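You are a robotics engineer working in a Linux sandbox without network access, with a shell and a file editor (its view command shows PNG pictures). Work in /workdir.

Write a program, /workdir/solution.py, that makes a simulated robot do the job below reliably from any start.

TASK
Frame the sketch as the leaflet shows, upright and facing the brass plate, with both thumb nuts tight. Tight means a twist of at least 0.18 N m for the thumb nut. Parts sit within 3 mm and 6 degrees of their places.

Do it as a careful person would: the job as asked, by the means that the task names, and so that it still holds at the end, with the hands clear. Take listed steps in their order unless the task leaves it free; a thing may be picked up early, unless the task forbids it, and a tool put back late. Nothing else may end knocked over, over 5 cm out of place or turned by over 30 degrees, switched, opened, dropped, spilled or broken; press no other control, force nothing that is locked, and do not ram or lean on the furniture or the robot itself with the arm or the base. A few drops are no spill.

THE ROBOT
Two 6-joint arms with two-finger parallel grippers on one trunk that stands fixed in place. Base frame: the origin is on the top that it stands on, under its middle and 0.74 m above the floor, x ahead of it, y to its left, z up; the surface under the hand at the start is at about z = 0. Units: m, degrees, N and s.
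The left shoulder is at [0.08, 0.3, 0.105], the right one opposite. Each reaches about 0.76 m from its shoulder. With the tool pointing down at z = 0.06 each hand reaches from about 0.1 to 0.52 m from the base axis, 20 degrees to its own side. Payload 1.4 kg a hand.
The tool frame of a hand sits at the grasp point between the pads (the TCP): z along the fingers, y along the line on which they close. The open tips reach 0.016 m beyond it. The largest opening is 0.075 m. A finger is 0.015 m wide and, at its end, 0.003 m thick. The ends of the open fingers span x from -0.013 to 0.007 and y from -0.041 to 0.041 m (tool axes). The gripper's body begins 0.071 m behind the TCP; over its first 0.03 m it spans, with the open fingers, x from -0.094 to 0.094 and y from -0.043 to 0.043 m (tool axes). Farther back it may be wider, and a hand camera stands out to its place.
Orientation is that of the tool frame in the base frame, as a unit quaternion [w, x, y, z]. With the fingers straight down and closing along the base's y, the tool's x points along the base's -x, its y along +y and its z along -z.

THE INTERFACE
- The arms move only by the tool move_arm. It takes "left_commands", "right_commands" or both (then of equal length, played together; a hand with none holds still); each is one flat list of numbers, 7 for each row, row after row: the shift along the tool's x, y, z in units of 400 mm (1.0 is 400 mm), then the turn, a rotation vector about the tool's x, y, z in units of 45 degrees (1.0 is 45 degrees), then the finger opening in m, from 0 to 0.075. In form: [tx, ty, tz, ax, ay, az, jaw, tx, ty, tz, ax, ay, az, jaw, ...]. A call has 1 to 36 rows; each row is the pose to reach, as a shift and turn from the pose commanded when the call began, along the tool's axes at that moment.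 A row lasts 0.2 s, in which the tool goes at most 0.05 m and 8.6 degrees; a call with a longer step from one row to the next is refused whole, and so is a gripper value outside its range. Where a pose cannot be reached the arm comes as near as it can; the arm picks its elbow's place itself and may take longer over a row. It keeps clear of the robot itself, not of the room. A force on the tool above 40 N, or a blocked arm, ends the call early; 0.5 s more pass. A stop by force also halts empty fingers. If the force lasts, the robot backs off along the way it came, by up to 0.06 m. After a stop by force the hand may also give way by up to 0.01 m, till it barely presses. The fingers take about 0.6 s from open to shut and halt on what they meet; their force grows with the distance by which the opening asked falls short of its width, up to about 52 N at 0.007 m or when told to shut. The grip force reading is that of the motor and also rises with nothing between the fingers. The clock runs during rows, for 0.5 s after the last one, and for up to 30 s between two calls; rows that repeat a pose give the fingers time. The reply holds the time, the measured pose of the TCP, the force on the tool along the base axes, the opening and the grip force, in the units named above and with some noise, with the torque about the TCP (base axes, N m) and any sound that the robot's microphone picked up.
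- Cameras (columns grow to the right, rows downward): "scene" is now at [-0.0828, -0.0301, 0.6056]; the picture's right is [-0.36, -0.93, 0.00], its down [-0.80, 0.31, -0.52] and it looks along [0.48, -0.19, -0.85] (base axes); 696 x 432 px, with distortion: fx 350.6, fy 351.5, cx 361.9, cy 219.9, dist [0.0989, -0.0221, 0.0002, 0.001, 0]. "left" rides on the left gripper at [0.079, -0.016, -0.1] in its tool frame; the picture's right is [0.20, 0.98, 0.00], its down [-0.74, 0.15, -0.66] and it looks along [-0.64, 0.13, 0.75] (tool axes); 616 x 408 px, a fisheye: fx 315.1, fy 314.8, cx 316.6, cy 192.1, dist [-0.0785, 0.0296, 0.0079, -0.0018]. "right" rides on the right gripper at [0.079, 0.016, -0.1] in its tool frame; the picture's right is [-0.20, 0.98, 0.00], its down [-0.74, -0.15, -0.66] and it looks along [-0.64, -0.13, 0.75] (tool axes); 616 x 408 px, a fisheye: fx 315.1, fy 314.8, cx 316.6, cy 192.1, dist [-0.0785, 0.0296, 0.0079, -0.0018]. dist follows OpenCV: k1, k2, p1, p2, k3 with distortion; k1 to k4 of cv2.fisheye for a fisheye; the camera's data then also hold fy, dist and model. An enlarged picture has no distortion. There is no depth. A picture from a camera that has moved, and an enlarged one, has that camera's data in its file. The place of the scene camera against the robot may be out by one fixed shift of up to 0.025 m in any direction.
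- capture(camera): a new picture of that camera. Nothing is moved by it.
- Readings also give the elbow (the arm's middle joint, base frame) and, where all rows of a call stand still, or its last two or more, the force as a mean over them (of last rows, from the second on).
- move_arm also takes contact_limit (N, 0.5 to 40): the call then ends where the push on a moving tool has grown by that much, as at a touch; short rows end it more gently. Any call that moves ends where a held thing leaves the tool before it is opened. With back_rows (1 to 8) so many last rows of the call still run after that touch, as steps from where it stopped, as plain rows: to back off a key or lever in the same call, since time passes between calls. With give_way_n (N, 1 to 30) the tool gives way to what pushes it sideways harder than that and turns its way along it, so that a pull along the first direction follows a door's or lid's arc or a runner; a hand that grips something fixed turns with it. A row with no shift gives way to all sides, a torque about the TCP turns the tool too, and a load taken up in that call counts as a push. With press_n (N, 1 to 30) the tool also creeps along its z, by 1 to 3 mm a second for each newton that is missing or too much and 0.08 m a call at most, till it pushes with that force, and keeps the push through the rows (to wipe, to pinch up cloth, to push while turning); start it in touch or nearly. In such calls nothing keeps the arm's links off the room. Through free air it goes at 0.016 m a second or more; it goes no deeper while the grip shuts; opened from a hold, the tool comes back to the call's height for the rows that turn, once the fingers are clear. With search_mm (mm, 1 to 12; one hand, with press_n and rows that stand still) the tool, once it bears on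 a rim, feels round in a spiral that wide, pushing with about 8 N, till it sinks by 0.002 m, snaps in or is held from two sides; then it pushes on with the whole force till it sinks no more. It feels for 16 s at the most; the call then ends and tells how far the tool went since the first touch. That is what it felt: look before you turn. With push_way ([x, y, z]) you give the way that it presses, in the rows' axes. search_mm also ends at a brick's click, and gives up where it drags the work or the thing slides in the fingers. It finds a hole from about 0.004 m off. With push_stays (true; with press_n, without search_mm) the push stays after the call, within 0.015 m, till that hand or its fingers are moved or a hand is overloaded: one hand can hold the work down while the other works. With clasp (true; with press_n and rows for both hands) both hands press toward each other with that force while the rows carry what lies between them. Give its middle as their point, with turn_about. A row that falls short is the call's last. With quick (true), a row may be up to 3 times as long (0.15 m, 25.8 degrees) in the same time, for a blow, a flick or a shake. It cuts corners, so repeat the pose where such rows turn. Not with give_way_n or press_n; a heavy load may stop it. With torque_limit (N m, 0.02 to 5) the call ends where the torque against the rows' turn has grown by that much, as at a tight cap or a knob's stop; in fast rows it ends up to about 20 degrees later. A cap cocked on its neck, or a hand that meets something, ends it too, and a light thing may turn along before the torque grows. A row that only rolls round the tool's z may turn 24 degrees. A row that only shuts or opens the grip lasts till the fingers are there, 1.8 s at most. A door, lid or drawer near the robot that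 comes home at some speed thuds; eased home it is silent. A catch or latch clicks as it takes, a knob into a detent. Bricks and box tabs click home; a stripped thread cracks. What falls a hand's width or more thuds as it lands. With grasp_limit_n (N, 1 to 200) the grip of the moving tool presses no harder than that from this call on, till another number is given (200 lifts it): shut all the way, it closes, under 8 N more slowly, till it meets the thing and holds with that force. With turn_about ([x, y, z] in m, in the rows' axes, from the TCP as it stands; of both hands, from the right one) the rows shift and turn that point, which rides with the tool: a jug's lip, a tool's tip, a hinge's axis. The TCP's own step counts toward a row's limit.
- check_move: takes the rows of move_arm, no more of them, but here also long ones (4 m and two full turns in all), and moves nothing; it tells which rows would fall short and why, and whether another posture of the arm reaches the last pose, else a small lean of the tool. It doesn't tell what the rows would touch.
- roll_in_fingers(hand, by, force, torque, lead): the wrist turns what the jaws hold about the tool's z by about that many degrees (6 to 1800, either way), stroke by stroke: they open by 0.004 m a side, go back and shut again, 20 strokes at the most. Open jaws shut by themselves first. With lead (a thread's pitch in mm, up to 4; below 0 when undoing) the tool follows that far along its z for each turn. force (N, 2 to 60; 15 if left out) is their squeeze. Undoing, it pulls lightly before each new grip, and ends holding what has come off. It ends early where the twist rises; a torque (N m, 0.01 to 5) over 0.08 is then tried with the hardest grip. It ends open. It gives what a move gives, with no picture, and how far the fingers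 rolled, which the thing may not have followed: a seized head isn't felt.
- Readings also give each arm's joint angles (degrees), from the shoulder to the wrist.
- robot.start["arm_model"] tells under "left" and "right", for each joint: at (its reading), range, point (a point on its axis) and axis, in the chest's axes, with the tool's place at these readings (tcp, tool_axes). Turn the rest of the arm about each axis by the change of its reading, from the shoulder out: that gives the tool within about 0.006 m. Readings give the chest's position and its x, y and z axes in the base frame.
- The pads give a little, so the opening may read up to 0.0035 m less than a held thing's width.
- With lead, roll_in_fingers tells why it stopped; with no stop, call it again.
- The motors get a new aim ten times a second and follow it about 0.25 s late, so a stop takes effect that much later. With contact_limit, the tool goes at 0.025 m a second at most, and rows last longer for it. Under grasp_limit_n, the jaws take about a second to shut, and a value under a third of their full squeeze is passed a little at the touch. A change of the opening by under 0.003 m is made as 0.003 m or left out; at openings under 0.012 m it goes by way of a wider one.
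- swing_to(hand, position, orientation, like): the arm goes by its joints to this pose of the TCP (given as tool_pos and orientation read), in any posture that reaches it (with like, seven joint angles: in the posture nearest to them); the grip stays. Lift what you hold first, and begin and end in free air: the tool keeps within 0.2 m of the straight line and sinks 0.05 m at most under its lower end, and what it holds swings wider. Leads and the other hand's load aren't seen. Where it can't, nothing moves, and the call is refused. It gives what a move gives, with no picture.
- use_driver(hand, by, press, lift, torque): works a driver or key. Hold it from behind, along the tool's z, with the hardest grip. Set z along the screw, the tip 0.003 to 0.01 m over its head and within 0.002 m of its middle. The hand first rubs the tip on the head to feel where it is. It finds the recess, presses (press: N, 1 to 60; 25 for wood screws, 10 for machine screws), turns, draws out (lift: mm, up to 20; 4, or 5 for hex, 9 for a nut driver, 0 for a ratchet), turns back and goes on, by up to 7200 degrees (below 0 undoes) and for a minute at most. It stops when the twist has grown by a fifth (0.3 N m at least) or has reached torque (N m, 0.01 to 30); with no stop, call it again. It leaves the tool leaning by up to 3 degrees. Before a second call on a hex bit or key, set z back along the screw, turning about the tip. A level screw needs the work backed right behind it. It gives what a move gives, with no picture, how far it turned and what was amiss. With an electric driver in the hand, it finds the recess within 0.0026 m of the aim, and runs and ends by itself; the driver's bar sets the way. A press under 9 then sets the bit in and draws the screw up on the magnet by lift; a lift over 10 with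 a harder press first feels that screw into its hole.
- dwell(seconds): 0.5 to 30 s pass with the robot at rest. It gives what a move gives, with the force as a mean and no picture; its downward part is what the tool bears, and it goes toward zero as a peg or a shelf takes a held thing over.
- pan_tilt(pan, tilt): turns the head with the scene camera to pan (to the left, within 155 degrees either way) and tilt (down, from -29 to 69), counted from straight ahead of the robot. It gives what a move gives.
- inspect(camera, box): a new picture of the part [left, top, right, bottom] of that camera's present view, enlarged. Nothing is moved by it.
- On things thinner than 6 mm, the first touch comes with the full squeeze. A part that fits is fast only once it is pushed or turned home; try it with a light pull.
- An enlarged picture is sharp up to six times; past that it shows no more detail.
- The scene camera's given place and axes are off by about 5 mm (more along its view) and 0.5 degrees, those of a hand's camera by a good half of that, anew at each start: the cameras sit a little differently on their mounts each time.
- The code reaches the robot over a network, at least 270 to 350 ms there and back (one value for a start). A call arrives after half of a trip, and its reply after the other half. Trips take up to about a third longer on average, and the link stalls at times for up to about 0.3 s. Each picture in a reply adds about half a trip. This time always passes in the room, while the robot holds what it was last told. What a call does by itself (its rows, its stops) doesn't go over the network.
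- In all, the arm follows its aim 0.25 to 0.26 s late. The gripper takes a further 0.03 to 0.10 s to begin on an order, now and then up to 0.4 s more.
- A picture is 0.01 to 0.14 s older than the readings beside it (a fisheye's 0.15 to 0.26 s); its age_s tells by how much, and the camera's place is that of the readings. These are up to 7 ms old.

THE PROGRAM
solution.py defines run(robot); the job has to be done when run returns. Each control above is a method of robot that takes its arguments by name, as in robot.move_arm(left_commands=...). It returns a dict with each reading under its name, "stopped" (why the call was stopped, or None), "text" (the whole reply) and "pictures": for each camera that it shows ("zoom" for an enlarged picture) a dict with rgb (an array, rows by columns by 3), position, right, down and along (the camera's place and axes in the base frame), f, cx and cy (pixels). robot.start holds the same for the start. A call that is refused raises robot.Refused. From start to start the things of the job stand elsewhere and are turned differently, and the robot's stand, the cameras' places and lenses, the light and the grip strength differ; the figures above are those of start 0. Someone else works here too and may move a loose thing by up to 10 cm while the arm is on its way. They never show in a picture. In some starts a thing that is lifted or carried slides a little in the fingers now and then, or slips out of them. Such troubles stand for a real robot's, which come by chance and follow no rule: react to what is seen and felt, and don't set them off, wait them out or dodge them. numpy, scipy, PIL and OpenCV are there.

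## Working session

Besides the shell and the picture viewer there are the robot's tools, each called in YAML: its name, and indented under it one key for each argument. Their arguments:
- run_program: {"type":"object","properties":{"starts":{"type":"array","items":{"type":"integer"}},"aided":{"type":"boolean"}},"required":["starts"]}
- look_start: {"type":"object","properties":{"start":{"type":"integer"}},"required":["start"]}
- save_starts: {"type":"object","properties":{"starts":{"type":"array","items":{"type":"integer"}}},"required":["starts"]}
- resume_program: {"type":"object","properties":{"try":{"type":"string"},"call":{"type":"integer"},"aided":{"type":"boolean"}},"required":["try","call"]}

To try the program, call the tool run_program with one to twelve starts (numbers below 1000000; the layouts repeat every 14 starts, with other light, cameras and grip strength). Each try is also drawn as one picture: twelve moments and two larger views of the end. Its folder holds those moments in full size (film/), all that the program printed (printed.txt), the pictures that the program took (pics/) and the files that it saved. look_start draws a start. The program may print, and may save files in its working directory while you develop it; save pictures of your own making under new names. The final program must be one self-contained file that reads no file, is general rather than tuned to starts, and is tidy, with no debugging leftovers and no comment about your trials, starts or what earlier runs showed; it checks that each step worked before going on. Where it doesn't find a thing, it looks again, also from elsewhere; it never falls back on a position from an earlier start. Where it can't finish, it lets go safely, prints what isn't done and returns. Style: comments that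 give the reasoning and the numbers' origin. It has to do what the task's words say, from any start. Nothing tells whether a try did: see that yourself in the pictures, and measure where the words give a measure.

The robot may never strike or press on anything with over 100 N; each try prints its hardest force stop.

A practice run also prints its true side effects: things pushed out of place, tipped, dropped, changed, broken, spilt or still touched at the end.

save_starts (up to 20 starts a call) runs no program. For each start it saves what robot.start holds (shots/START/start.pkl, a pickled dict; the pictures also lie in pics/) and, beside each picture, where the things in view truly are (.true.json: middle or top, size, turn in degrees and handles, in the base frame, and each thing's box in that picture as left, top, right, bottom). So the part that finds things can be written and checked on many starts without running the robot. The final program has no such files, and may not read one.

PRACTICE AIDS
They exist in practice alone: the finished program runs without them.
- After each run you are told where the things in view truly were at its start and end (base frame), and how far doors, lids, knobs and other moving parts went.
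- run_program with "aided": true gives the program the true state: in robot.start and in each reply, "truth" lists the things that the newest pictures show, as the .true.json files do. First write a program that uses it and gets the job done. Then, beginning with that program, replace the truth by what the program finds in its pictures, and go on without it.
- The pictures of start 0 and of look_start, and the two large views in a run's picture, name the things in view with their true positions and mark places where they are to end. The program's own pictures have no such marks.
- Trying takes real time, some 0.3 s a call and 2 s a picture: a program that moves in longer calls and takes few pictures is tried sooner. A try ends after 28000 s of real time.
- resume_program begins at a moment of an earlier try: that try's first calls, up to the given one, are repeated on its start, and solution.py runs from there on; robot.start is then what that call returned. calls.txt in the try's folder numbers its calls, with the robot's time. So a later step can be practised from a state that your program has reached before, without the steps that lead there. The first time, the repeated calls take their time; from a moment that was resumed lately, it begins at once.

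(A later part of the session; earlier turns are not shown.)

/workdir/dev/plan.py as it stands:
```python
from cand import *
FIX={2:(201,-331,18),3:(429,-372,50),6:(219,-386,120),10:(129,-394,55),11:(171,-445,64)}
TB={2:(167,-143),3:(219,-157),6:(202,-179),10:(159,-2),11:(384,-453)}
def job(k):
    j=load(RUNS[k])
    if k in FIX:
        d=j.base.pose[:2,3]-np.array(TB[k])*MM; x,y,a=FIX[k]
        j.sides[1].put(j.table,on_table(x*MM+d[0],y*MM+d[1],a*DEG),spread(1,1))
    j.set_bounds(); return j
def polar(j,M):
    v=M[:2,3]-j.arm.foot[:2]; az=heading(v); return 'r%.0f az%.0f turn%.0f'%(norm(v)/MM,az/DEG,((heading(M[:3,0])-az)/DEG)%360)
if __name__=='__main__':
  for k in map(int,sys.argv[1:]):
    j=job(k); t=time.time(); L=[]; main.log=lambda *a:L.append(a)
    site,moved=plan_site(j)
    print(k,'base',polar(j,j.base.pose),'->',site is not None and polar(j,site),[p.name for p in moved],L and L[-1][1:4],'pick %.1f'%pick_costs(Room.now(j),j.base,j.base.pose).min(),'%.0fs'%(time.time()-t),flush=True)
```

```bash
cd /workdir && cat src/90_job*; cat dev/dryall; cat dev/dry.py
```

```text
# ---------------------------------------------------------------- the leaflet's steps

LEAD, NUT_OPENING = 1 * MM, 38 * MM
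FREE_TURNS = 5.75   # a nut runs down 6 mm of thread before it bears on the rail
BEARING = 0.15      # N m as read; a nut that runs free shows under 0.1
TIGHT = 0.32        # N m as read: the 0.18 asked for, up to 0.1 for the wrist's own friction, and 0.04 for noise


class Framer(Handler):
    def lower(self, seat, height, **options):
        self.arm.straight(self.tool_for(self.base.pose @ shift(z=height) @ seat), **options)
        log("lowered to", height / MM, fmt(inv(shift(z=height) @ seat) @ self.arm.load.seen_from(self.base)))

    def bring(self, part, seats, rise):
        """Takes the part to above one of the seats, and returns which."""
        arm, goals = self.arm, self.base.pose @ np.array(seats)
        if arm.load is part:
            best = range_left(arm.tool.readings_for(self.tool_for(shift(z=rise) @ goals))).argmax()
        else:
            best = norm((goals - self.fetch(part, goals, rise)).reshape(-1, 16)).argmin()
        self.target = part, seats[best]
        self.go(self.readings_for(self.tool_for(shift(z=rise + 8 * MM) @ goals[best])))
        return seats[best]

    def enter(self, level, feet, tolerance, depth, *targets, tilt=0.0):
        """Gets the held part's feet, its holes or corners, onto the rods or into the grooves.
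        level() is its pose as they just arrive there. Tilted, it enters with one foot after the other."""
        arm, part = self.arm, self.arm.load
        feet = np.array(sorted(feet, key=lambda foot: norm(apply(level(), foot) - arm.foot)))
        # Its first foot keeps 0.7 mm inward, which leaves the second one room when the tilt is gone.
        way = np.sign(feet[0, 0]) * (tilt > 0)
        tilted = pose(p=feet[0] - way * 0.7 * MM * EX) @ spin(1, way * tilt) @ pose(p=-feet[0])

        def offsets():
            return apply(inv(level()) @ part.pose, feet) - feet

        def touching(foot):
            row = np.r_[EZ, np.cross(foot, EZ)][None] / (0.5 * MM)
            rim = inv(level()) @ self.base.pose
            return lambda M: (apply(rim @ M, [foot])[:, 2] / (0.5 * MM), row)

        self.make_sure(self.base, self.head)
        self.watch(*targets)
        for aside in np.array([(0, 0, 0), (0, 0, 0), EY, -EY, EX, -EX]) * tolerance * 2 * MM:
            self.aim(lambda: level() @ shift(*aside) @ tilted, feet[0], np.array(tolerance) * MM, *targets)
            log("before", offsets().ravel() / MM)
            arm.dip(apply(part.pose, feet), offsets()[:, 2] + depth)
            log("dipped", offsets().ravel() / MM, fmt(inv(level()) @ part.pose))
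            self.watch(*targets)
            log("  seen", offsets().ravel() / MM, fmt(inv(level()) @ part.pose))
            if (offsets()[:, 2] < -depth / 2).all() and (norm(offsets()[:, :2]) < 3 * MM).all():
                return
            # A foot that rests on the rim tells its height, and so its distance from the head's camera.
            heights = abs(offsets()[:, 2])
            if heights.min() < depth / 2:
                arm.tool.unsettle()
                self.belief.update(part, self.base, touching(feet[heights.argmin()]))
                log("  touch", offsets().ravel() / MM)
            arm.straight(self.tool_for(shift(z=HOVER + 2 * MM) @ level() @ tilted))
        raise Trouble(f"the {part.name} doesn't go in")

    def over_rods(self, seat):
        return lambda: self.base.pose @ shift(z=ROD_TOP - seat[2, 3]) @ seat

    def over_grooves(self, seat):
        """The sides have some play, so a sheet goes by their grooves rather than by the base."""
        def level():
            ends = [apply(side.seen_from(self.base), (-5 * MM, seat[1, 3] * side.local[0, 0], 102 * MM))
                    for side in self.sides]
            left, right = sorted(ends, key=lambda end: end[0])
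            return self.base.pose @ shift(*(left + right)[:2] / 2, SIDE_TOP) @ spin(2, heading(right - left))
        return level

    def sits(self, part, seat):
        """Looks with both cameras whether the part is in its seat."""
        part.put(self.base, seat, spread((0.7, 0.7, 1.5), (0.4, 0.4, 1.5)))
        seen = [self.look(camera, part, self.base) for camera in (self.arm.camera, self.head)]
        log("seated", seen, fmt(inv(seat) @ part.seen_from(self.base)))
        off = unstep(inv(seat) @ part.seen_from(self.base))
        off[2] = max(off[2], 0)   # it can't be too deep
        return True in seen and (abs(off) < spread(2.5, 4)).all()

    def press_home(self, seat):
        """Lowers the held part until it rests. Its play on the rod, 0.7 degrees, lets it catch on a rim;
        then it is wiggled in, pressed lightly enough to slide."""
        arm, part, height = self.arm, self.arm.load, 0
        for tilt in np.array([0, 1, 1.5, 2, 2.5]) * DEG:
            if tilt:
                hand = self.tool_for(self.base.pose @ shift(z=height - 1.5 * MM) @ seat)
                angles = np.linspace(0, 4 * np.pi, 36)
                tilts = spin(2, angles) @ spin(0, tilt * np.sin(angles / 4) ** 2) @ spin(2, -angles)
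                arm.play(arm.tool.readings_for(pose(p=hand[:3, 3]) @ tilts @ pose(hand[:3, :3])))
                self.base.slide(0.5, 0.3)
            self.lower(seat, -2 * MM, mm_a_row=3)
            self.watch(self.base)
            log("pressed", fmt(inv(seat) @ part.seen_from(self.base)))
            height = (inv(seat) @ part.seen_from(self.base))[2, 3]
            if height < 2.2 * MM:
                return
        raise Trouble(f"the {part.name} doesn't go home")

    def leave(self, seat, width=None):
        """Lets the held part go. If it doesn't sit then, it is taken out again."""
        part = self.arm.load
        left_at = part.seen_from(self.base)
        self.let_go(self.base, width)
        if self.sits(part, seat) or self.view_from_above(part) and self.sits(part, seat):
            return
        part.put(self.base, left_at, spread(3, 4))
        self.take(part, Carry(0, np.eye(4), self.grip, seat), width)
        raise Trouble(f"the {part.name} didn't sit right")

    def mounted(self, parts, end=0):
        """Those of the parts that are in the frame, at that end of the base."""
        return [part for part in parts if part.found and part.parent is self.base and part.local[0, 3] * end >= 0]

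    def place_base(self):
        """Puts the base where the arm reaches every seat well."""
        for part in self.loose:
            self.next_of([part])   # without all of them, there is no point in beginning
        base = self.base
        site, blockers = plan_site(self)
        if site is None:
            raise Trouble("there is no good place to build the frame")
        for part in blockers:
            self.put_aside(part, base.shape, [site])
        if np.allclose(site, base.pose, atol=2 * MM):
            return
        haul = plan_haul(self, site, self.picks(base))
        if haul is None:
            return self.set_down(self.fetch(base, [site], base.lift))
        carry, way, blockers = haul
        for side in blockers:
            self.put_aside(side, base.shape, way)
        self.move(base, carry)

    def fit_side(self, end):
        if self.mounted(self.sides, end):
            return
        seat = self.bring(self.next_of(self.sides), [SIDE_SEATS[end]], SIDE_RISE)
        self.enter(self.over_rods(seat), [HOLE_X * EX], (0.8, 0.8, 2), 8 * MM, self.base)
        for height in (0.07, 0.015):
            self.lower(seat, height)
            self.check_hold()
        self.press_home(seat)
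        self.leave(seat)

    def fit_sheet(self, sheet, seat):
        if self.mounted([sheet]):
            return
        self.bring(self.next_of([sheet]), [seat], SHEET_RISE)
        self.enter(self.over_grooves(seat), np.outer((-70 * MM, 70 * MM), EX), (0.8, 0.4, 2), 9 * MM,
                   *self.sides, self.base, tilt=3.5 * DEG)
        self.lower(seat, 0.06)
        self.check_hold()
        # Only the fingers' thin ends fit between two sheets, and there is no room to open them far.
        self.lower(seat, 5 * MM)
        self.leave(seat, 7 * MM)

    def fit_rail(self):
        if self.mounted([self.rail]):
            return
        seat = self.bring(self.next_of([self.rail]), [RAIL_SEAT @ twin for twin in self.rail.shape.twins], RAIL_RISE)
        self.enter(self.over_rods(seat), np.outer((-ROD_X, ROD_X), EX), (0.8, 0.7, 2), 8 * MM,
                   self.base, *self.sides, tilt=2 * DEG)
        self.press_home(seat)
        self.leave(seat)

    def start_nut(self, end):
        """The nut slides 6 mm down the rod before its thread takes."""
        if self.mounted(self.nuts, end):
            return
        nut = self.next_of(self.nuts)
        seat = self.bring(nut, [NUT_SEATS[end] @ twin for twin in nut.shape.twins], NUT_RISE)
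        self.enter(self.over_rods(seat), [np.zeros(3)], (0.6, 0.6, 2), 6 * MM, self.base, self.rail)
        self.let_go(self.base)
        nut.put(self.base, shift(z=6 * MM) @ NUT_SEATS[end], spread((0.4, 0.4, 1.5), (0.5, 0.5, 0)))
        nut.turns = 0.0
        self.make_sure(nut)
        log("nut on", fmt(nut.seen_from(self.base)))

    def hands_on(self, nut, angles, above=2 * MM):
        """The tool's poses on a nut that is on its rod, turned to these headings. The pads creep down
        by up to 2 mm under a push, and fingertips that rubbed on the rail would feel like a tight nut."""
        (x, _, z), base = nut.seen_from(self.base)[:3, 3], self.base.pose
        return base @ shift(np.sign(x) * ROD_X, 0, z + above) @ spin(2, angles - heading(base[:3, 0])) @ NUT_GRIPS[0].pose

    def longest_stroke(self, nut):
        """Its first and last angle, clockwise from above."""
        arm = self.arm
        angles = heading(nut.pose[:3, 3] - arm.foot) + np.arange(85, -86, -5) * DEG
        q = arm.tool.readings_for(self.hands_on(nut, angles))
        gaps = Room.now(self, without=[nut, self.rail, self.base]).clearance(q, NUT_OPENING)
        fine = (range_left(q) > 2 * DEG) & (gaps > 4 * MM)
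        strokes = [list(group) for ok, group in itertools.groupby(range(len(q)), fine.__getitem__) if ok]
        stroke = max(strokes, key=len, default=[])
        if len(stroke) < 8:
            raise Trouble("there is no room to turn the thumb nut")
        log("stroke", 5 * len(stroke) - 5)
        return angles[stroke[0]], angles[stroke[-1]]

    def turn_about(self, nut, start, stop, push=0.0, **options):
        """Turns the hand about the rod, and pushes down on it with so many newtons. Returns the twist."""
        arm = self.arm
        angles = np.linspace(start, stop, int(abs(stop - start) / (7 * DEG)) + 2)[1:]
        path = arm.tool.readings_for(self.hands_on(nut, angles))
        arm.follow(path - push * arm.point_slopes(nut.pose[:3, 3])[2] / STIFFNESS, **options)
        log("  turned", round((start - stop) / DEG), round(nut.turns, 2), arm.reply["right_torque"], arm.reply["right_contact_force"], arm.width)
        return arm.reply["right_torque"][2]

    def tighten_nut(self, end):
        """Turns the nut stroke by stroke about its rod, and feels for the twist."""
        self.start_nut(end)   # in case it has come off
        arm, base, nut, self.target = self.arm, self.base, self.mounted(self.nuts, end)[0], None
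        first, last = self.longest_stroke(nut)
        arm.jaw, angle, twists, stood = NUT_OPENING, (first + last) / 2, [0.0], base.pose
        self.go(self.readings_for(self.hands_on(nut, angle, 0.025)))
        self.make_sure(nut)
        arm.straight(self.hands_on(nut, angle))

        def tight():
            """The twist comes and goes as the pads ride over the knurl, so the two highest readings count."""
            return sum(sorted(twists)[-2:]) > 2 * TIGHT

        def in_vain():
            """Once the nut bears on the rail, the twist grows by 0.1 N m with each step, unless something turns along."""
            turned_along = abs(heading((inv(stood) @ base.pose)[:3, 0])) > 6 * DEG
            return turned_along or sum(twist > BEARING for twist in twists) > 7 or len(twists) > 150

        while not tight() and not in_vain():
            self.turn_about(nut, angle, first)
            base.slide(0.3, 0.2)
            nut.loosen(spread((0, 0, 0.3), 0))
            self.look(arm.camera, nut, self.rail)
            log("nut", fmt(nut.seen_from(base)), fmt(inv(self.hands_on(nut, first)) @ arm.tool.pose))
            arm.set_jaw(0)
            if abs(arm.width - 0.0245) > 3 * MM:
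                raise Trouble("the fingers missed the thumb nut")
            angle = first if self.setbacks else np.clip(first - 2 * np.pi * (FREE_TURNS - nut.turns), last, first)
            if angle < first:
                self.turn_about(nut, first, angle, 1, torque_limit=0.2)
            while angle > last + 4 * DEG and not tight() and not in_vain():   # the rest goes in short steps
                start, angle = angle, max(angle - 10 * DEG, last)
                # The push keeps the frame from turning along on the table: 10 N hold 0.25 N m, and 18 N hold 0.36.
                twists.append(self.turn_about(nut, start, angle, 18 + self.setbacks if twists[-1] > BEARING else 10))
                if twists[-1] > BEARING:
                    base.loosen(spread((0.7, 0.7, 0), (0, 0, 4)), shift(end * ROD_X))
                    self.look(self.head, base, self.rail)
            self.turn_about(nut, angle, angle)
            nut.turns += (first - angle) / (2 * np.pi)
            nut.local = shift(z=-LEAD * (first - angle) / (2 * np.pi)) @ nut.local
            arm.set_jaw(NUT_OPENING)
        arm.rise(0.03)
        base.slide(1.5, 1.5)
        self.make_sure(base, self.head)
        if not tight():
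            raise Trouble("the thumb nut doesn't get tight")
        if not self.sits(nut, NUT_SEATS[end]) and nut.turns < FREE_TURNS - 2:
            raise Unfinished("a thumb nut is tight before it is down")

    # -- setbacks

    def back_off(self):
        """Lifts the hand clear. A part that has left it is in its seat, or else has to be searched for."""
        arm, part = self.arm, self.arm.load
        if part is self.base and arm.width > 1 * MM:
            return self.lay_down()
        if part is not None and arm.width > 1 * MM:
            frame = self.base.corners() if self.base.found else part.corners() + 1
            height = ROD_TOP + 0.012 if cdist(part.corners()[:, :2], frame[:, :2]).min() < 0.08 else part.lift
            return arm.rise(max(height - part.corners()[:, 2].min(), 1 * MM))
        part, seat = self.target or (None, None)
        if part is not None and self.base.found and norm((inv(seat) @ part.seen_from(self.base))[:2, 3]) < 0.01:
            part.put(self.base, seat)
        for other in self.parts():
            if other.parent is arm.tool:
                other.parent = None
        arm.load = None
        arm.set_jaw(max(arm.jaw, arm.width + 5 * MM))
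        arm.rise(0.06)
        if part is not None and self.mounted([part]) and not self.sits(part, shift(z=6 * MM * (part in self.nuts)) @ seat):
            part.parent = None
        self.find_sheets()

    def free_hand(self, sheets_too):
        part = self.arm.load
        if part is not None and (sheets_too or part not in self.sheets):
            self.take_stock()
            self.check_hold()
            self.return_sheet() if part in self.sheets else self.put_back()
        if self.arm.hand == "left":
            self.change_arms()

    def return_sheet(self):
        sheet = self.arm.load
        slot = self.slot_of(sheet) @ spin(0, 2 * DEG)
        self.go(self.readings_for(self.tool_for(self.rack.pose @ shift(z=0.03) @ slot)))
        self.enter(lambda: self.rack.pose @ shift(z=19 * MM) @ slot, np.outer((-70 * MM, 70 * MM), EX), (0.8, 0.4, 2),
                   12 * MM, self.rack, tilt=2 * DEG)
        self.let_go(self.rack)
        self.expect_in_rack(sheet)

    def attempt(self, step, *arguments):
        for self.setbacks in range(8):
            try:
                if self.setbacks:
                    self.back_off()
                self.target = None
                self.free_hand(sheets_too=self.setbacks == 3)
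                self.take_stock()
                if self.arm.load is None:
                    self.tidy_up()
                return step(*arguments)
            except Trouble as trouble:
                print(f"{trouble}; trying again")
                log("TROUBLE", trouble)
        raise Unfinished("too many setbacks")

    def lay_down(self):
        """For a part whose hold is in doubt: lowers it until it touches something, and lets it go there."""
        arm, part = self.arm, self.arm.load
        drop = max(part.corners()[:, 2].min(), 0) + 3 * MM
        path = arm.tool.readings_for(np.array([shift(z=-z) @ arm.tool.pose for z in np.linspace(0, drop, 20)]))
        with contextlib.suppress(Stopped):
            arm.follow(path, contact_limit=20)   # above what the joints' friction shows
        self.let_go(self.table)
        part.parent = None

    def withdraw(self):
        """Ends with empty hands, well above everything."""
        for self.setbacks in range(5):
            try:
                if self.arm.load is not None and self.setbacks > 2:
                    self.lay_down()
                elif self.arm.load is not None or self.setbacks:
                    self.back_off()
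                self.free_hand(sheets_too=True)
                return self.go(self.lookout(0))
            except Trouble as trouble:
                print(trouble)

    def begin(self):
        """The first picture gives the table's colour. Then the hand goes up, before anything is known."""
        self.snap(self.head)
        self.arm.glide(self.arm.q - np.array([0, 30, 0, 0, 0, 0]) * DEG)
        self.attempt(self.set_bounds)

    def steps(self):
        """In the leaflet's order. The base's end -1 is the far one, which is easier done first."""
        return [("base", self.place_base), ("first side", self.fit_side, -1), ("second side", self.fit_side, 1),
                *[(sheet.name, self.fit_sheet, sheet, seat) for sheet, seat in zip(self.sheets, SHEET_SEATS)],
                ("top rail", self.fit_rail),
                ("first thumb nut", self.start_nut, -1), ("tightening it", self.tighten_nut, -1),
                ("second thumb nut", self.start_nut, 1), ("tightening it", self.tighten_nut, 1)]


def run(robot):
    framer = Framer(robot)
    steps = framer.steps()
    try:
        framer.begin()
        while steps:
            framer.attempt(*steps[0][1:])
            steps.pop(0)
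    except (Trouble, Unfinished) as reason:
        print(f"Stopped: {reason}. Not done:", ", ".join(name for name, *_ in steps))
    framer.withdraw()
#!/bin/bash
cd /workdir; export OMP_NUM_THREADS=1 OPENBLAS_NUM_THREADS=1; (python dev/dry.py 0 1 2 3 4 5 6 > /tmp/o1 2>&1 & python dev/dry.py 7 8 9 10 11 12 13 >/tmp/o2 2>&1; wait); cat /tmp/o1 /tmp/o2
"""dry run of the whole plan: ideal arm, no pictures"""
from plan import *
class F: w=0.0245; turned=0; rows=0; gap=1; out=[]; j=None
def play(s,path,**o):
    path=np.array(path); F.rows+=len(path)
    if len(path)>1 and range_left(path).min()<-2*DEG: F.out.append('RANGE%.0f'%(range_left(path).min()/DEG))
    if s.jaw==0 and s.load is None: F.turned+=abs(path[-1][5]-s.q[5])
    s.tool.q=path[-1].copy(); s.aim=s.q+s.trim-s.give(s.q); s.width=max(s.jaw,F.w if s.jaw==0 else 0)
    s.reply=dict(right_torque=[0,0,0.3 if F.turned>38 else 0],right_grasp_force=0,right_contact_force=0)
Arm.play=play; Arm.settle=lambda s,q,joints=6:play(s,[q]*36)
Arm.would_reach=lambda s,poses,jaw:Room(F.j,{},-0.004).clearance(s.tool.readings_for(np.array(poses)),jaw,table=1).min()>0
def look(s,cam,part,*o):
    n=len(s.in_view(cam,part))
    if part is s.arm.load: F.vis[cam.name]=min(F.vis.get(cam.name,1e9),n)
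    return True if n>=25 else None
Scene.confirm=lambda *a:True
Scene.look=look; Handler.take_stock=lambda s:None
_take=Handler.take
def take(s,part,carry):
    F.w=carry.grip.width; F.out.append('take %s c%.1f l%.0f'%(part.name,carry.cost,np.arctan2(carry.grip.pose[0,2],-carry.grip.pose[2,2])/DEG)); _take(s,part,carry)
Handler.take=take
_sd=Handler.set_down
def sd(s,goal): F.out.append('down '+polar(s,goal)+' up%.0f'%goal[2,2]); _sd(s,goal)
Handler.set_down=sd
def lg(*a):
    if a[0]=='stroke': F.out.append('stroke %.0f'%a[1]); F.turned=0; F.w=.0245
    if a[0]=='TROUBLE': F.out.append('TROUBLE '+str(a[1]))
main.log=lg; main.print=lambda *a:None
def run(j,k):
    F.j=j; F.rows=0; t=time.time(); res=[]
    for name,*st in j.steps():
        F.out=[]; F.vis={}
        try: j.attempt(*st)
        except Unfinished as e: res.append('[%s: %s !!!%s]'%(name,', '.join(F.out[:6]),e)); break
        res.append('[%s%s]'%(', '.join(F.out).replace('take ','').replace('thumb ','').replace('top ',''),' v%d'%F.vis['scene'] if F.vis.get('scene',999)<60 else ''))
    print(k,' '.join(res),'rows',F.rows,'%.0fs'%(time.time()-t),flush=True)
if __name__=='__main__':
  for k in map(int,sys.argv[1:]):
    try: run(job(k),k)
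    except Exception: print(k,F.out,traceback.format_exc()[-700:])
```

```bash
cd /workdir && cat dev/plan.py | head -60; grep -h "^site\| site " runs/068*start192*/log.txt | head; ls runs | tail -8
```

```text
from cand import *
FIX={2:(201,-331,18),3:(429,-372,50),6:(219,-386,120),10:(129,-394,55),11:(171,-445,64)}
TB={2:(167,-143),3:(219,-157),6:(202,-179),10:(159,-2),11:(384,-453)}
def job(k):
    j=load(RUNS[k])
    if k in FIX:
        d=j.base.pose[:2,3]-np.array(TB[k])*MM; x,y,a=FIX[k]
        j.sides[1].put(j.table,on_table(x*MM+d[0],y*MM+d[1],a*DEG),spread(1,1))
    j.set_bounds(); return j
def polar(j,M):
    v=M[:2,3]-j.arm.foot[:2]; az=heading(v); return 'r%.0f az%.0f turn%.0f'%(norm(v)/MM,az/DEG,((heading(M[:3,0])-az)/DEG)%360)
if __name__=='__main__':
  for k in map(int,sys.argv[1:]):
    j=job(k); t=time.time(); L=[]; main.log=lambda *a:L.append(a)
    site,moved=plan_site(j)
    print(k,'base',polar(j,j.base.pose),'->',site is not None and polar(j,site),[p.name for p in moved],L and L[-1][1:4],'pick %.1f'%pick_costs(Room.now(j),j.base,j.base.pose).min(),'%.0fs'%(time.time()-t),flush=True)
[30 93s] site 9.5 29.4 0.0 [165.4  -5.2   0. ] [ -0.    0.  -68.2] 0
067_start180
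067_start181
067_start182
068_start176
068_start183
068_start190
068_start192
068_start195
```

```bash
cd /workdir && for d in runs/066* runs/067*; do echo -n "$d: "; grep -h " site " $d/log.txt | tail -1; done
```

```text
runs/066_start161: [29 161s] site 9.7 20.4 4.1 [183.2 -42.8   0. ] [ -0.  -0. -90.] 0
runs/066_start162: [29 141s] site 9.7 17.6 4.1 [167.6 -33.8   0. ] [  -0.   -0. -138.] 0
runs/066_start163: [29 178s] site 20.4 29.5 8.6 [ 271.3 -100.4    0. ] [  -0.   -0. -114.] 1
runs/066_start164: [30 170s] site 9.5 29.5 0.0 [143.3  -9.6   0. ] [  0.    0.  -67.7] 0
runs/066_start165: [31 172s] site 13.9 20.8 8.6 [274.  -69.1   0. ] [  -0.   -0. -120.] 1
runs/066_start166: [29 156s] site 12.6 20.3 6.8 [185.  -67.1   0. ] [  0.   0. -84.] 1
runs/066_start167: [29 150s] site 10.9 19.7 4.2 [194.6 -39.4   0. ] [ -0.  -0. -96.] 0
runs/066_start168: [30 143s] site 13.1 27.8 7.0 [223.7 -74.9   0. ] [  -0.   -0. -102.] 1
runs/066_start169: [30 151s] site 8.3 16.8 0.0 [ 240.  -132.6    0.1] [ -0.    0.  -90.6] 0
runs/066_start170: [29 131s] site 12.5 30.6 7.2 [170.3 -26.8   0. ] [  -0.   -0. -138.] 1
runs/066_start171: [32 192s] site 15.7 23.9 6.3 [138.9 -16.7   0. ] [  -0.   -0. -120.] 0
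runs/067_start172: [29 126s] site 19.3 39.8 4.5 [175.1 -31.6   0. ] [ -0.  -0. -90.] 0
runs/067_start173: [30 118s] site 16.3 34.6 10.0 [174.5 -15.6   0. ] [  -0.   -0. -138.] 1
runs/067_start174: [45 168s] site 15.6 24.7 9.0 [198.  -36.2   0. ] [ -0.  -0. -96.] 1
runs/067_start175: [29 119s] site 10.6 22.4 4.1 [157.6  -1.8   0. ] [  0.   0. -84.] 0
runs/067_start176: [29 106s] site 9.5 17.3 4.1 [180.3 -23.5   0. ] [  -0.   -0. -138.] 0
runs/067_start177: [29 104s] site 13.5 21.4 6.3 [124.5  -1.6   0. ] [ -0.  -0. -90.] 0
runs/067_start178: [29 127s] site 11.6 30.2 3.7 [146.  -23.9   0. ] [  0.   0. -84.] 0
runs/067_start179: [30 129s] site 14.0 20.8 8.5 [246.5 -70.2   0. ] [  -0.   -0. -108.] 1
runs/067_start180: [30 113s] site 13.8 21.8 7.1 [205.5 -86.1   0. ] [ -0.  -0. -90.] 1
runs/067_start181: [29 96s] site 9.7 17.8 3.8 [202.4 -43.    0. ] [ -0.  -0. -96.] 0
runs/067_start182: [30 106s] site 13.4 28.0 7.0 [215.2 -63.7   0. ] [  -0.   -0. -102.] 1
```

```bash
cd /workdir && grep -n "TROUBLE\|plan \|site \|settled\|watched" runs/068_start192/log.txt | head -70 | cut -c1-190
```

```text
46:[30 93s] site 9.5 29.4 0.0 [165.4  -5.2   0. ] [ -0.    0.  -68.2] 0
57:[59 120s] plan 1.7507574216017054 [ 0.  0. 82.] [  0. 152.   0.] None
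64:[67 133s] TROUBLE a pose is out of reach
105:[119 185s] plan 3.124041249646592 [ 0.  0. 82.] [  0. 152.   0.] None
116:[134 216s]   settled [ 2.49 -2.67  0.15] [ 2.5 -2.7  0.1] [-0.5 -0.4  0.1] [-0.01 -0.02  0.01  0.5  -0.05  0.06]
117:[135 221s]   settled [-1.36  0.1  -2.64] [-1.4  0.1 -2.6] [0.  0.3 0.1] [ 0.04 -0.31 -0.02  0.5  -0.05  0.06]
118:[136 225s]   settled [-0.17  0.02  2.1 ] [-0.2  0.   2.1] [-0.6 -0.3  0.2] [ 0.02 -0.01 -0.03  0.5  -0.05  0.06]
119:[137 230s]   settled [ 0.93 -0.7   0.94] [ 0.9 -0.7  0.9] [-0.5 -0.2  0.3] [ 0.02 -0.06  0.31  0.5  -0.05  0.06]
124:[139 233s]   watched [ 1.94 -0.04  0.31] [ 1.9 -0.1  0.3] [-0.3 -0.2  0.4] [0.12 0.14 0.32 0.18 0.14 0.22]
125:[140 238s]   settled [-1.76  0.21 -3.9 ] [-1.8  0.2 -3.9] [ 0.4  0.6 -0.3] [ 0.05 -0.14 -0.19  0.54 -0.08 -0.01]
126:[141 242s]   settled [ 1.7  -1.08  0.98] [ 1.7 -1.1  1. ] [-0.3 -0.3 -0.1] [ 0.05 -0.15 -0.12  0.54 -0.08 -0.01]
127:[142 246s]   settled [-1.58  0.9  -0.85] [-1.6  0.9 -0.8] [ 0.1  0.1 -0.2] [ 0.07 -0.11 -0.36  0.54 -0.08 -0.01]
128:[143 251s]   settled [ 3.06 -1.75  3.4 ] [ 3.1 -1.7  3.4] [-0.6 -0.7 -0.1] [ 0.03 -0.12  0.27  0.54 -0.08 -0.01]
133:[145 254s]   watched [ 3.25 -2.43  3.46] [ 3.3 -2.4  3.4] [-0.7 -0.7 -0.1] [0.11 0.17 0.49 0.18 0.13 0.22]
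134:[146 259s]   settled [-0.21 -0.54 -2.62] [-0.2 -0.5 -2.6] [ 0.1  0.1 -0. ] [ 0.07 -0.12 -0.29  0.9  -0.06  0.02]
135:[147 263s]   settled [-0.14  0.53 -2.21] [-0.1  0.5 -2.2] [0.1 0.1 0.1] [ 0.05 -0.36 -0.32  0.9  -0.06  0.02]
136:[148 268s]   settled [ 0.53 -1.08  2.39] [ 0.5 -1.1  2.4] [-0.4 -0.6 -0. ] [ 0.08 -0.29 -0.23  0.9  -0.06  0.02]
137:[149 272s]   settled [-0.08 -1.12 -2.78] [-0.1 -1.1 -2.8] [ 0.   0.2 -0. ] [ 0.11 -0.63 -0.25  0.9  -0.06  0.02]
142:[151 275s]   watched [ 0.64 -0.83 -2.75] [ 0.6 -0.8 -2.7] [0.  0.1 0.1] [0.14 0.17 0.49 0.17 0.14 0.24]
151:[154 280s] TROUBLE a straight move is out of reach
168:[190 310s] plan 2.6276262734013685 [ 0.  0. 82.] [  0. 152.   0.] None
179:[204 340s]   settled [-4.99  4.28 -0.59] [-5.   4.3 -0.6] [0.4 0.7 0. ] [ 0.05 -0.14 -0.82  0.36 -0.13 -0.01]
180:[205 344s]   settled [ 0.74 -0.86  3.58] [ 0.7 -0.9  3.6] [-0.2 -0.  -0.1] [ 0.07 -0.1  -0.25  0.36 -0.13 -0.01]
181:[206 349s]   settled [-0.74  0.28 -0.58] [-0.7  0.3 -0.5] [ 0.3  0.7 -0.1] [ 0.08 -0.13 -0.25  0.36 -0.13 -0.01]
186:[208 352s]   watched [-0.68  1.01 -0.78] [-0.7  1.  -0.7] [ 0.6  0.7 -0.1] [0.12 0.18 0.54 0.18 0.15 0.26]
215:[237 383s] plan inf [ 0.  0. 82.] [  -0. -124.   -0.] (np.float64(8.307839098166404), '[ 0.  0. 82.] [-179.7    0.    11. ]', '[ 211.7 -525.5    0. ] [  -0.   -0. -146.]')
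225:[259 411s] plan 0.8027431152419419 [ 0.  0. 82.] [-107.3  107.3   33.8] None
237:[273 445s]   settled [ 0.18 -1.91  1.36] [ 0.2 -1.9  1.4] [-0.1  0.1  0.4] [ 0.04 -0.05 -0.18  0.05 -0.04  0.07]
238:[274 451s]   settled [ 0.35 -0.95 -0.62] [ 0.3 -0.9 -0.6] [-0.1  0.   0. ] [ 0.05  0.01 -0.26  0.05  0.01  0.07]
239:[275 456s]   settled [ 0.32  0.08 -0.13] [ 0.3  0.1 -0.1] [-0.1  0.1 -0.1] [ 0.08  0.03 -0.29  0.05  0.01  0.07]
244:[277 459s]   watched [-0.32 -0.21  0.38] [-0.3 -0.2  0.4] [-0.2  0.2 -0.1] [0.17 0.36 0.66 0.28 0.17 0.33]
273:[294 490s] plan 4.42294175179821 [ 0.  0. 96.] [-174.7    0.    43.5] None
290:[308 516s]   settled [-0.2  -0.46 -1.36] [-0.2 -0.4 -1.7] [-0.2 -0.2 -0. ] [ 0.01 -0.18 -0.27  0.02 -0.04  0.  ]
291:[309 521s]   settled [-1.85  1.68  1.74] [-1.8  1.6  2.3] [0.6 0.4 0.1] [-0.02  0.07 -0.23  0.02 -0.04  0.  ]
292:[310 525s]   settled [ 0.17  0.28 -0.91] [ 0.2  0.3 -0.8] [ 0.2  0.1 -0. ] [ 0.    0.02 -0.26  0.02 -0.04  0.  ]
302:[312 528s]   watched [ 0.36  0.72 -2.36] [ 0.4  0.8 -2.2] [ 0.1  0.1 -0. ] [0.24 0.28 0.42 0.16 0.17 0.18]
303:[313 532s]   settled [-0.43  1.86  0.78] [-0.4  1.8  1.6] [0.8 0.7 0.1] [ 0.06  0.02 -0.21  0.02 -0.04  0.  ]
304:[314 536s]   settled [-1.16  0.42 -0.84] [-1.2  0.4 -0.8] [0.  0.1 0. ] [ 0.02 -0.03 -0.24  0.26 -0.04 -0.03]
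305:[315 540s]   settled [-0.36  0.14  0.78] [-0.4  0.2  1.1] [ 0.3  0.3 -0.1] [ 0.01 -0.01 -0.19  0.26 -0.04 -0.03]
315:[317 542s]   watched [-0.87  0.1   0.56] [-0.9  0.1  1. ] [ 0.2  0.3 -0. ] [0.21 0.26 0.39 0.16 0.15 0.16]
342:[330 561s] plan 3.0078776657439557 [ 0.  0. 96.] [-174.7    0.    43.5] None
357:[343 585s]   settled [ 0.73  0.07 -0.89] [ 0.7 -0.2 -1. ] [-0.2 -0.1  0.2] [ 0.05 -0.06 -0.2   0.19 -0.01  0.2 ]
366:[345 588s]   watched [ 0.49 -0.98 -0.75] [ 0.5 -1.5 -1.1] [-0.3 -0.3  0.4] [0.18 0.22 0.35 0.14 0.15 0.14]
367:[346 593s]   settled [-0.6  -0.78  0.22] [-0.6 -0.5  0.4] [-0.2  0.1 -0.2] [ 0.05 -0.08 -0.16  0.18  0.05 -0.02]
368:[347 597s]   settled [-0.42  0.17  0.22] [-0.4  0.5  0.3] [-0.1  0.1 -0.2] [ 0.02 -0.09 -0.13  0.18  0.05 -0.02]
377:[349 600s]   watched [-0.18  0.47  0.48] [-0.2  0.8  0.5] [-0.1  0.  -0.3] [0.18 0.22 0.34 0.14 0.14 0.13]
391:[354 612s]   settled [ 0.25 -0.03  0.09] [ 0.3  0.3 -1. ] [-1.1 -0.9 -0.3] [ 0.04 -0.06 -0.15  0.18  0.05 -0.02]
392:[356 618s]   settled [ 1.16 -1.26 -1.18] [ 1.2 -1.1 -1.4] [-0.4 -0.2 -0.1] [ 0.07 -0.09 -0.22  0.12  0.08 -0.03]
393:[357 623s]   settled [ 0.61 -0.71 -0.5 ] [ 0.6 -0.6 -0.5] [-0.2 -0.  -0.1] [ 0.08 -0.03 -0.45  0.12  0.08 -0.03]
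394:[358 627s]   settled [-1.09  0.49  0.66] [-1.1  0.7  0.9] [-0.1  0.2 -0.1] [ 0.05 -0.06 -0.35  0.12  0.08 -0.03]
403:[360 630s]   watched [-0.7   0.63  0.36] [-0.7  0.9  0.2] [-0.1 -0.1 -0.3] [0.19 0.23 0.38 0.14 0.16 0.14]
404:[361 635s]   settled [ 0.35 -0.12 -0.4 ] [ 0.4  0.2 -0.7] [-0.2 -0.2 -0.3] [ 0.06 -0.06 -0.4   0.12  0.08 -0.03]
413:[363 638s]   watched [ 0.15  0.07 -0.14] [ 0.1  0.4 -0.3] [-0.2 -0.1 -0.3] [0.17 0.21 0.35 0.14 0.14 0.13]
440:[377 659s] plan 0.9281048365905225 [ 0.  0. 96.] [-174.7    0.    43.5] None
456:[391 682s]   settled [-0.42 -0.38  0.05] [-0.4 -0.3  0.3] [-0.   0.2 -0.1] [ 0.08 -0.01 -0.42  0.15  0.14 -0.09]
466:[393 685s]   watched [-0.47 -0.28  0.26] [-0.5 -0.2  0.6] [ 0.1  0.2 -0.1] [0.21 0.21 0.38 0.14 0.17 0.13]
494:[415 706s] plan 1.4548842138845444 [ 0.   0.  20.1] [  0. 160.   0.] None
509:[428 726s]   settled [ 0.08 -0.94  0.48] [ 0.1 -0.7  0.3] [-0.2  0.1  0.2] [ 0.06 -0.08 -0.33  0.1   0.07 -0.01]
510:[429 729s]   settled [-0.5   0.15  0.08] [-0.5  0.5 -0.1] [-0.1  0.2  0.2] [ 0.1  -0.04 -0.37  0.1   0.07 -0.01]
520:[431 732s]   watched [-0.    0.26  0.33] [-0.   0.7  0.1] [-0.   0.2  0.3] [0.12 0.34 0.63 0.39 0.29 0.17]
551:[473 754s] plan 2.932583975677758 [ 0.  0. 20.] [  0. 165.   0.] None
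561:[488 782s]   settled [ 0.23  0.2  -1.03] [ 0.2  0.2 -1. ] [ 0.1  0.2 -0.1] [ 0.09 -0.28 -0.29  0.05  0.08 -0.05]
565:[489 783s]   watched [-0.04  1.05 -1.2 ] [-0.   1.  -1.2] [ 0.2  0.3 -0. ] [0.52 0.18 0.5  0.34 0.48 0.62]
566:[490 788s]   settled [-0.29 -0.08  0.07] [-0.3 -0.1  0.1] [ 0.1  0.1 -0.1] [ 0.09 -0.26 -0.32  0.05  0.08 -0.05]
570:[491 790s]   watched [-0.27  0.29  0.03] [-0.3  0.3  0. ] [ 0.1  0.2 -0. ] [0.48 0.18 0.46 0.33 0.47 0.63]
751:[694 1145s] TROUBLE the thumb nut doesn't get tight
802:[741 1214s] TROUBLE the thumb nut doesn't get tight
845:[779 1266s] TROUBLE the thumb nut doesn't get tight
867:[815 1289s] plan 2.8023935683636174 [ 0.  0. 20.] [  0. 165.   0.] None
872:[819 1294s] TROUBLE the thumb nut isn't where it was
```

```bash
cd /workdir && cat src/50_arm*
```

```text
# ---------------------------------------------------------------- the arm
# Its bulk is a set of balls (x, y, z, radius), fitted to its outline in pictures.

def finger_balls():
    """One finger, a flat triangle that thickens toward the palm, with its pad at y = 0."""
    balls = []
    for z, x0, x1, thick in ((14, -6, 6, 4), (9, -10, 7, 4.5), (3, -14, 7, 6), (-4, -20, 8, 7.5), (-13, -30, 9, 10),
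                             (-24, -42, 9, 14), (-37, -60, 10, 19), (-50, -80, 11, 24), (-64, -94, 11, 28)):
        r = thick / 2
        balls += [(x, r, z, r) for x in np.linspace(x0 + r, x1 - r, int((x1 - x0) / (1.7 * r)) + 1)]
    return np.array(balls) * MM


FINGER = finger_balls()
PALM = np.array([(x, y, -82, 21) for x in (-74, -53, -32, -11) for y in (-24, 0, 24)]
                + [(-44, 0, z, 32) for z in (-115, -145, -175)] + [(-78, 0, -102, 22)]) * MM
CAMERA = np.array([(88, 17, -112, 18)] + [(x, 8 + x / 10, -119, 9) for x in (0, 16, 32, 48, 64)]) * MM
LIMBS = [np.array(balls) * MM for balls in (
    [(0, 0, -75, 55), (20, 0, -10, 60)],
    [(0, 0, 264, 60), (0, 0, 215, 56)] + [(0, 0, z, 42) for z in (165, 125, 85, 45)],
    [(-55, 0, 40, 56)] + [(-60, 0, z, 40) for z in (90, 130, 170, 210)] + [(-60, 0, 245, 48)],
    [(0, 0, 40, 42), (-45, 0, 74, 40), (-72, 0, 74, 42)])]
POLE = np.array([(0, 0, 0, 62)] + [(-0.28 * z, 0, z, 30) for z in range(50, 450, 35)]) * MM   # it carries the head

# A slowly moving joint trails its command by this much, and by 0.14 degrees more for each N m that it bears.
FRICTION = np.array([0.45, 0.17, 0.15, 0.75, 0.8, 0.68]) * DEG
STIFFNESS = np.array([80, 80, 80, 10, 10, 10])   # N m a radian, from the sag under a known weight
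OPEN = 0.075


class Trouble(Exception):
    """A step went wrong, but may be tried again."""


class Stopped(Trouble):
    """The robot ended a move early."""


class FellShort(Stopped):
    """A row was out of reach."""


class Camera(Node):
    def __init__(self, name, data, parent, local, sigmas):
        super().__init__(parent.belief, parent, local, sigmas)
        self.name, self.lens, self.table_colour = name, Lens(data), None


class Arm:
    def __init__(self, robot, belief, hand):
        self.robot, self.hand = robot, hand
        self.tool = Tool(belief, hand)
        self.note(robot.start)
        self.aim = self.q             # the joint angles last commanded
        self.lost = False             # a stop has made them uncertain
        self.trim = np.zeros(6)       # what a command needs on top to end where it says
        self.jaw = min(self.width, OPEN)
        self.load = None
        data = robot.start["pictures"][hand]
        mounting = inv(forward(hand, self.q)) @ given_pose(data)
        self.camera = Camera(hand, data, self.tool, mounting, spread((2.5, 2.5, 5), 0.35))

    @property
    def q(self):
        return self.tool.q

    def note(self, reply):
        j = np.array(reply[self.hand + "_joint angles"])
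        mirror = -1 if self.hand == "left" else 1
        q = np.array([mirror * j[0], j[1], j[3], j[4], mirror * (j[5] - 90), mirror * j[6]]) * DEG
        # The angles are rounded more coarsely than the TCP's place, so the latter corrects them.
        frames = link_frames(self.hand, q)
        slopes = (adjoint(shift(*-frames[6, :3, 3])) @ joint_twists(frames))[:3]
        miss = reply[self.hand + "_tool_pos"] - frames[6, :3, 3]
        self.tool.read(q + slopes.T @ np.linalg.solve(slopes @ slopes.T + 0.01 * np.eye(3), miss))
        self.width, self.reply = reply[self.hand + "_width"], reply

    def hand_balls(self, width):
        """Fingers first, in the tool's axes."""
        finger, mirror = FINGER + np.multiply.outer(width, [(0, 0.5, 0, 0)]), (1, -1, 1, 1)
        rest = np.vstack([PALM, CAMERA * (mirror if self.hand == "left" else 1)])
        return np.concatenate([finger, finger * mirror, np.broadcast_to(rest, finger.shape[:-2] + rest.shape)], -2)

    def balls(self, q, width):
        """The hand's balls, then the limbs' from the wrist back to the foot. The width may be one for each posture."""
        frames = self.tool.frames(q)
        groups = [(6, self.hand_balls(width))] + list(enumerate(LIMBS))[::-1]
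        centres = np.concatenate([apply(frames[..., link, :, :], balls[..., :3]) for link, balls in groups], -2)
        return centres, np.concatenate([self.hand_balls(0), *LIMBS[::-1]])[:, 3]

    @property
    def foot(self):
        return self.tool.frames(self.q)[0, :3, 3]

    def give(self, q):
        """How far the soft joints yield to the weight in the hand."""
        if self.load is None:
            return 0 * q
        frames = link_frames(self.hand, q)
        middle = apply(frames[..., 6, :, :] @ self.load.local, [self.load.shape.middle])
        torque = np.cross(middle - frames[..., :6, :3, 3], -9.81 * self.load.mass * EZ)
        return (torque * joint_axes(frames)).sum(-1) / STIFFNESS

    def would_reach(self, poses, jaw):
        stops = np.vstack([self.aim, self.tool.readings_for(np.array(poses))])
        path = np.vstack([np.linspace(a, b, 13)[1:] for a, b in zip(stops, stops[1:])])
        moves = np.array([unstep(M) for M in inv(forward(self.hand, self.aim)) @ forward(self.hand, path)])
        for before, turn in zip(moves[:, 3:], moves[1:, 3:]):
            if norm(turn - before) > np.pi:   # it has wrapped round at a half turn
                turn *= 1 - 2 * np.pi / norm(turn)
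        rows = np.c_[moves[:, :3] / 0.4, moves[:, 3:] / (45 * DEG), np.full(len(moves), jaw)]
        try:
            return "fall short" not in self.robot.check_move(**{self.hand + "_commands": rows.ravel().tolist()})["text"]
        except self.robot.Refused:
            return False

    def play(self, path, **options):
        """Commands one row for each set of joint angles."""
        path = np.array(path)
        # A command beyond a joint's end would be changed by the robot, and the rows would then count from elsewhere.
        stops = np.vstack([self.aim, np.clip(path + self.trim - self.give(path), Q_LOW + 0.5 * DEG, Q_HIGH - 0.5 * DEG)])
        poses = forward(self.hand, stops)
        moves = np.array([unstep(M) for M in inv(poses[:-1]) @ poses[1:]])
        counts = np.maximum(norm(moves[:, :3]) / 0.047, norm(moves[:, 3:]) / (8.2 * DEG)).astype(int) + 1   # a row's limits
        path = np.vstack([np.linspace(a, b, n + 1)[1:] for a, b, n in zip(stops, stops[1:], counts)])
        while len(path):
            moves = np.array([unstep(M) for M in inv(forward(self.hand, self.aim)) @ forward(self.hand, path[:36])])
            # A rotation vector wraps round at a half turn, so a call ends well before that.
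            moves = moves[np.maximum.accumulate(norm(moves[:, 3:])) < 120 * DEG]
            rows = np.c_[moves[:, :3] / 0.4, moves[:, 3:] / (45 * DEG), np.full(len(moves), self.jaw)]
            try:
                reply = self.robot.move_arm(**{self.hand + "_commands": rows.ravel().tolist()}, **options)
            except self.robot.Refused as refusal:
                raise Trouble(f"a move was refused ({refusal})")
            self.note(reply)
            self.aim, path = path[len(moves) - 1], path[len(moves):]
            if reply["stopped"]:
                self.lose_aim()
                raise Stopped(reply["stopped"])
            if "out of reach" in reply["text"]:
                self.lose_aim()
                # The command now lies at a joint's end, though friction holds the joint short of it.
                self.aim = np.select([self.aim < Q_LOW + 3 * DEG, self.aim > Q_HIGH - 3 * DEG], [Q_LOW, Q_HIGH], self.aim)
                raise FellShort("the arm fell short")

    def lose_aim(self):
        """After a stop the robot has set a command of its own. The motors' effort tells how far off that lies."""
        frames = link_frames(self.hand, self.q)
        effort = np.r_[self.reply[self.hand + "_contact_force"], self.reply[self.hand + "_torque"]]
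        self.aim = self.q - effort @ adjoint(shift(*-frames[6, :3, 3])) @ joint_twists(frames) / STIFFNESS
        self.lost = True

    def find_aim(self):
        """In free air, the arm settles where the command truly is."""
        for _ in range(2 * self.lost):
            goal = np.clip(self.wanted, Q_LOW + 4 * DEG, Q_HIGH - 4 * DEG)
            self.rock(goal)
            self.aim = self.aim + self.q - goal
        self.lost = False

    @property
    def wanted(self):
        """The readings that the present command stands for."""
        return self.aim - self.trim + self.give(self.aim)

    def levelled(self, q, held):
        """These postures, changed so that the base in the hand doesn't tilt sideways.
        From about 6 degrees on, it would swing round the rod that it hangs by."""
        hands = self.tool.frames(q)[:, 6]
        loads = hands @ held
        hands[:, :3, :3] = (loads @ spin(0, -np.arctan2(loads[:, 2, 1], loads[:, 2, 2])) @ inv(held))[:, :3, :3]
        return self.tool.readings_for(hands)

    def glide(self, *stops):
        """Through these joint angles in free air, easing in and out at each."""
        heavy = self.load is not None and self.load.heavy
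        path, pace = [self.wanted], 1.0 if self.load is None else 0.4 if heavy else 0.7
        for stop in stops:
            start = path[-1]
            poses = forward(self.hand, np.linspace(start, stop, 9))
            moves = np.array([unstep(M) for M in inv(poses[:-1]) @ poses[1:]])
            # At the eased move's fastest, a row goes 40 mm or turns 7 degrees.
            rows = 8 * np.pi / 2 * max(norm(moves[:, :3]).max() / 0.04, norm(moves[:, 3:]).max() / (7 * DEG))
            fractions = (1 - np.cos(np.linspace(0, np.pi, int(rows / pace) + 3)[1:])) / 2
            path += list(start + np.outer(fractions, stop - start))
        path = np.array(path[1:] + path[-1:])
        self.play(self.levelled(path, self.load.seen_from(self.tool)) if heavy else path)

    def friction(self, q):
        return FRICTION + 0.14 * DEG * abs(gravity_load(link_frames(self.hand, q)) + self.give(q) * STIFFNESS)

    def follow(self, path, **options):
        """Keeps close to a path of readings, each joint commanded ahead by its friction."""
        travel = np.gradient(np.vstack([self.q, path]), axis=0)[1:] * len(path)
        led = path + self.friction(path) * np.clip(travel / (0.4 * DEG), -1, 1)
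        self.play([*led, *[led[-1]] * 4, path[-1]], **options)

    def straight(self, M, mm_a_row=6):
        """Takes the true tool along a straight line to the pose M."""
        move = unstep(inv(self.tool.pose) @ M)
        rows = int(max(norm(move[:3]) / (mm_a_row * MM), norm(move[3:]) / (mm_a_row * 0.5 * DEG))) + 2
        path = self.tool.readings_for(between(self.tool.pose, M, np.arange(1, rows + 1) / rows))
        if range_left(path).min() < -1.5 * DEG:
            raise Trouble("a straight move is out of reach")
        self.follow(np.clip(path, Q_LOW, Q_HIGH))

    def rock(self, q, rocked=True):
        """Friction would leave each joint up to a degree short. Rocking them about the goal, less and less,
        leaves about a tenth."""
        if abs(q - self.wanted).max() > 1.5 * DEG:
            self.glide(q)
        swings = np.convolve(np.repeat([1.5, -1.4, 1.3, -1.2, 1.1, -1, 0.9, -0.8, 0.7, -0.6, 0.5, 0], 3), [0.5, 0.5])[:36]
        self.play(q + np.outer(swings, np.maximum(self.friction(q) * (1.1, 0.8, 1.15, 1, 1.1, 1.3), 0.5 * DEG) * rocked))

    def settle(self, q, joints=6):
        """Rocks the first so many joints to these readings. What they still miss is put down to the trim."""
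        rocked = np.arange(6) < joints
        self.rock(q, rocked)
        miss = (q - self.q) * rocked
        self.trim = np.clip(self.trim + np.where(abs(miss) > 0.25 * DEG, 0.85, 0.4) * miss, -2.5 * DEG, 2.5 * DEG)

    def point_slopes(self, point):
        """How each joint moves a point that rides with the tool: 3x6."""
        return (adjoint(shift(*-point)) @ joint_twists(self.tool.frames(self.q)))[:3]

    def dip(self, points, depths):
        """Lowers each point by at least its depth, by the shoulder alone. At the shoulder's height
        that is straight down, and friction, which holds the other joints, can't lead it astray."""
        turn = max(-depth / self.point_slopes(point)[2, 1] for point, depth in zip(points, depths))
        self.follow(self.q + np.outer(np.linspace(0, turn, 7)[1:], np.eye(6)[1]))

    def tug(self, M):
        """Takes the tool to the pose M with something that drags on the table. Left to themselves, the soft joints
        would yield so as to press that down, so they get the lead of a level pull, which grows until it is enough."""
        for newtons in (4, 6, 8, 10):
            way = (M - self.tool.pose)[:3, 3] * (1, 1, 0)
            if norm(way) > 0.01:
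                path = self.tool.readings_for(between(self.tool.pose, M, np.linspace(0, 1, 20)))
                self.follow(path + newtons * way / norm(way) @ self.point_slopes(M[:3, 3]) / STIFFNESS)
                log("tugged", (M - self.tool.pose)[:3, 3] / MM, self.reply["right_contact_force"], self.width)
                self.play([self.q] * 3)

    def rise(self, height):
        """Straight up by that much, or as far as the joints allow."""
        path = self.tool.readings_for(np.array([shift(z=z) @ self.tool.pose for z in np.linspace(0, height, 10)[1:]]))
        path = path[np.minimum.accumulate(range_left(path)) > min(range_left(self.q) - 1.5 * DEG, 0)]
        if len(path):
            with contextlib.suppress(FellShort):
                self.follow(np.clip(path, Q_LOW, Q_HIGH))

    def set_jaw(self, width):
        self.jaw = min(width, OPEN)
        self.play([self.wanted] * 4)
```

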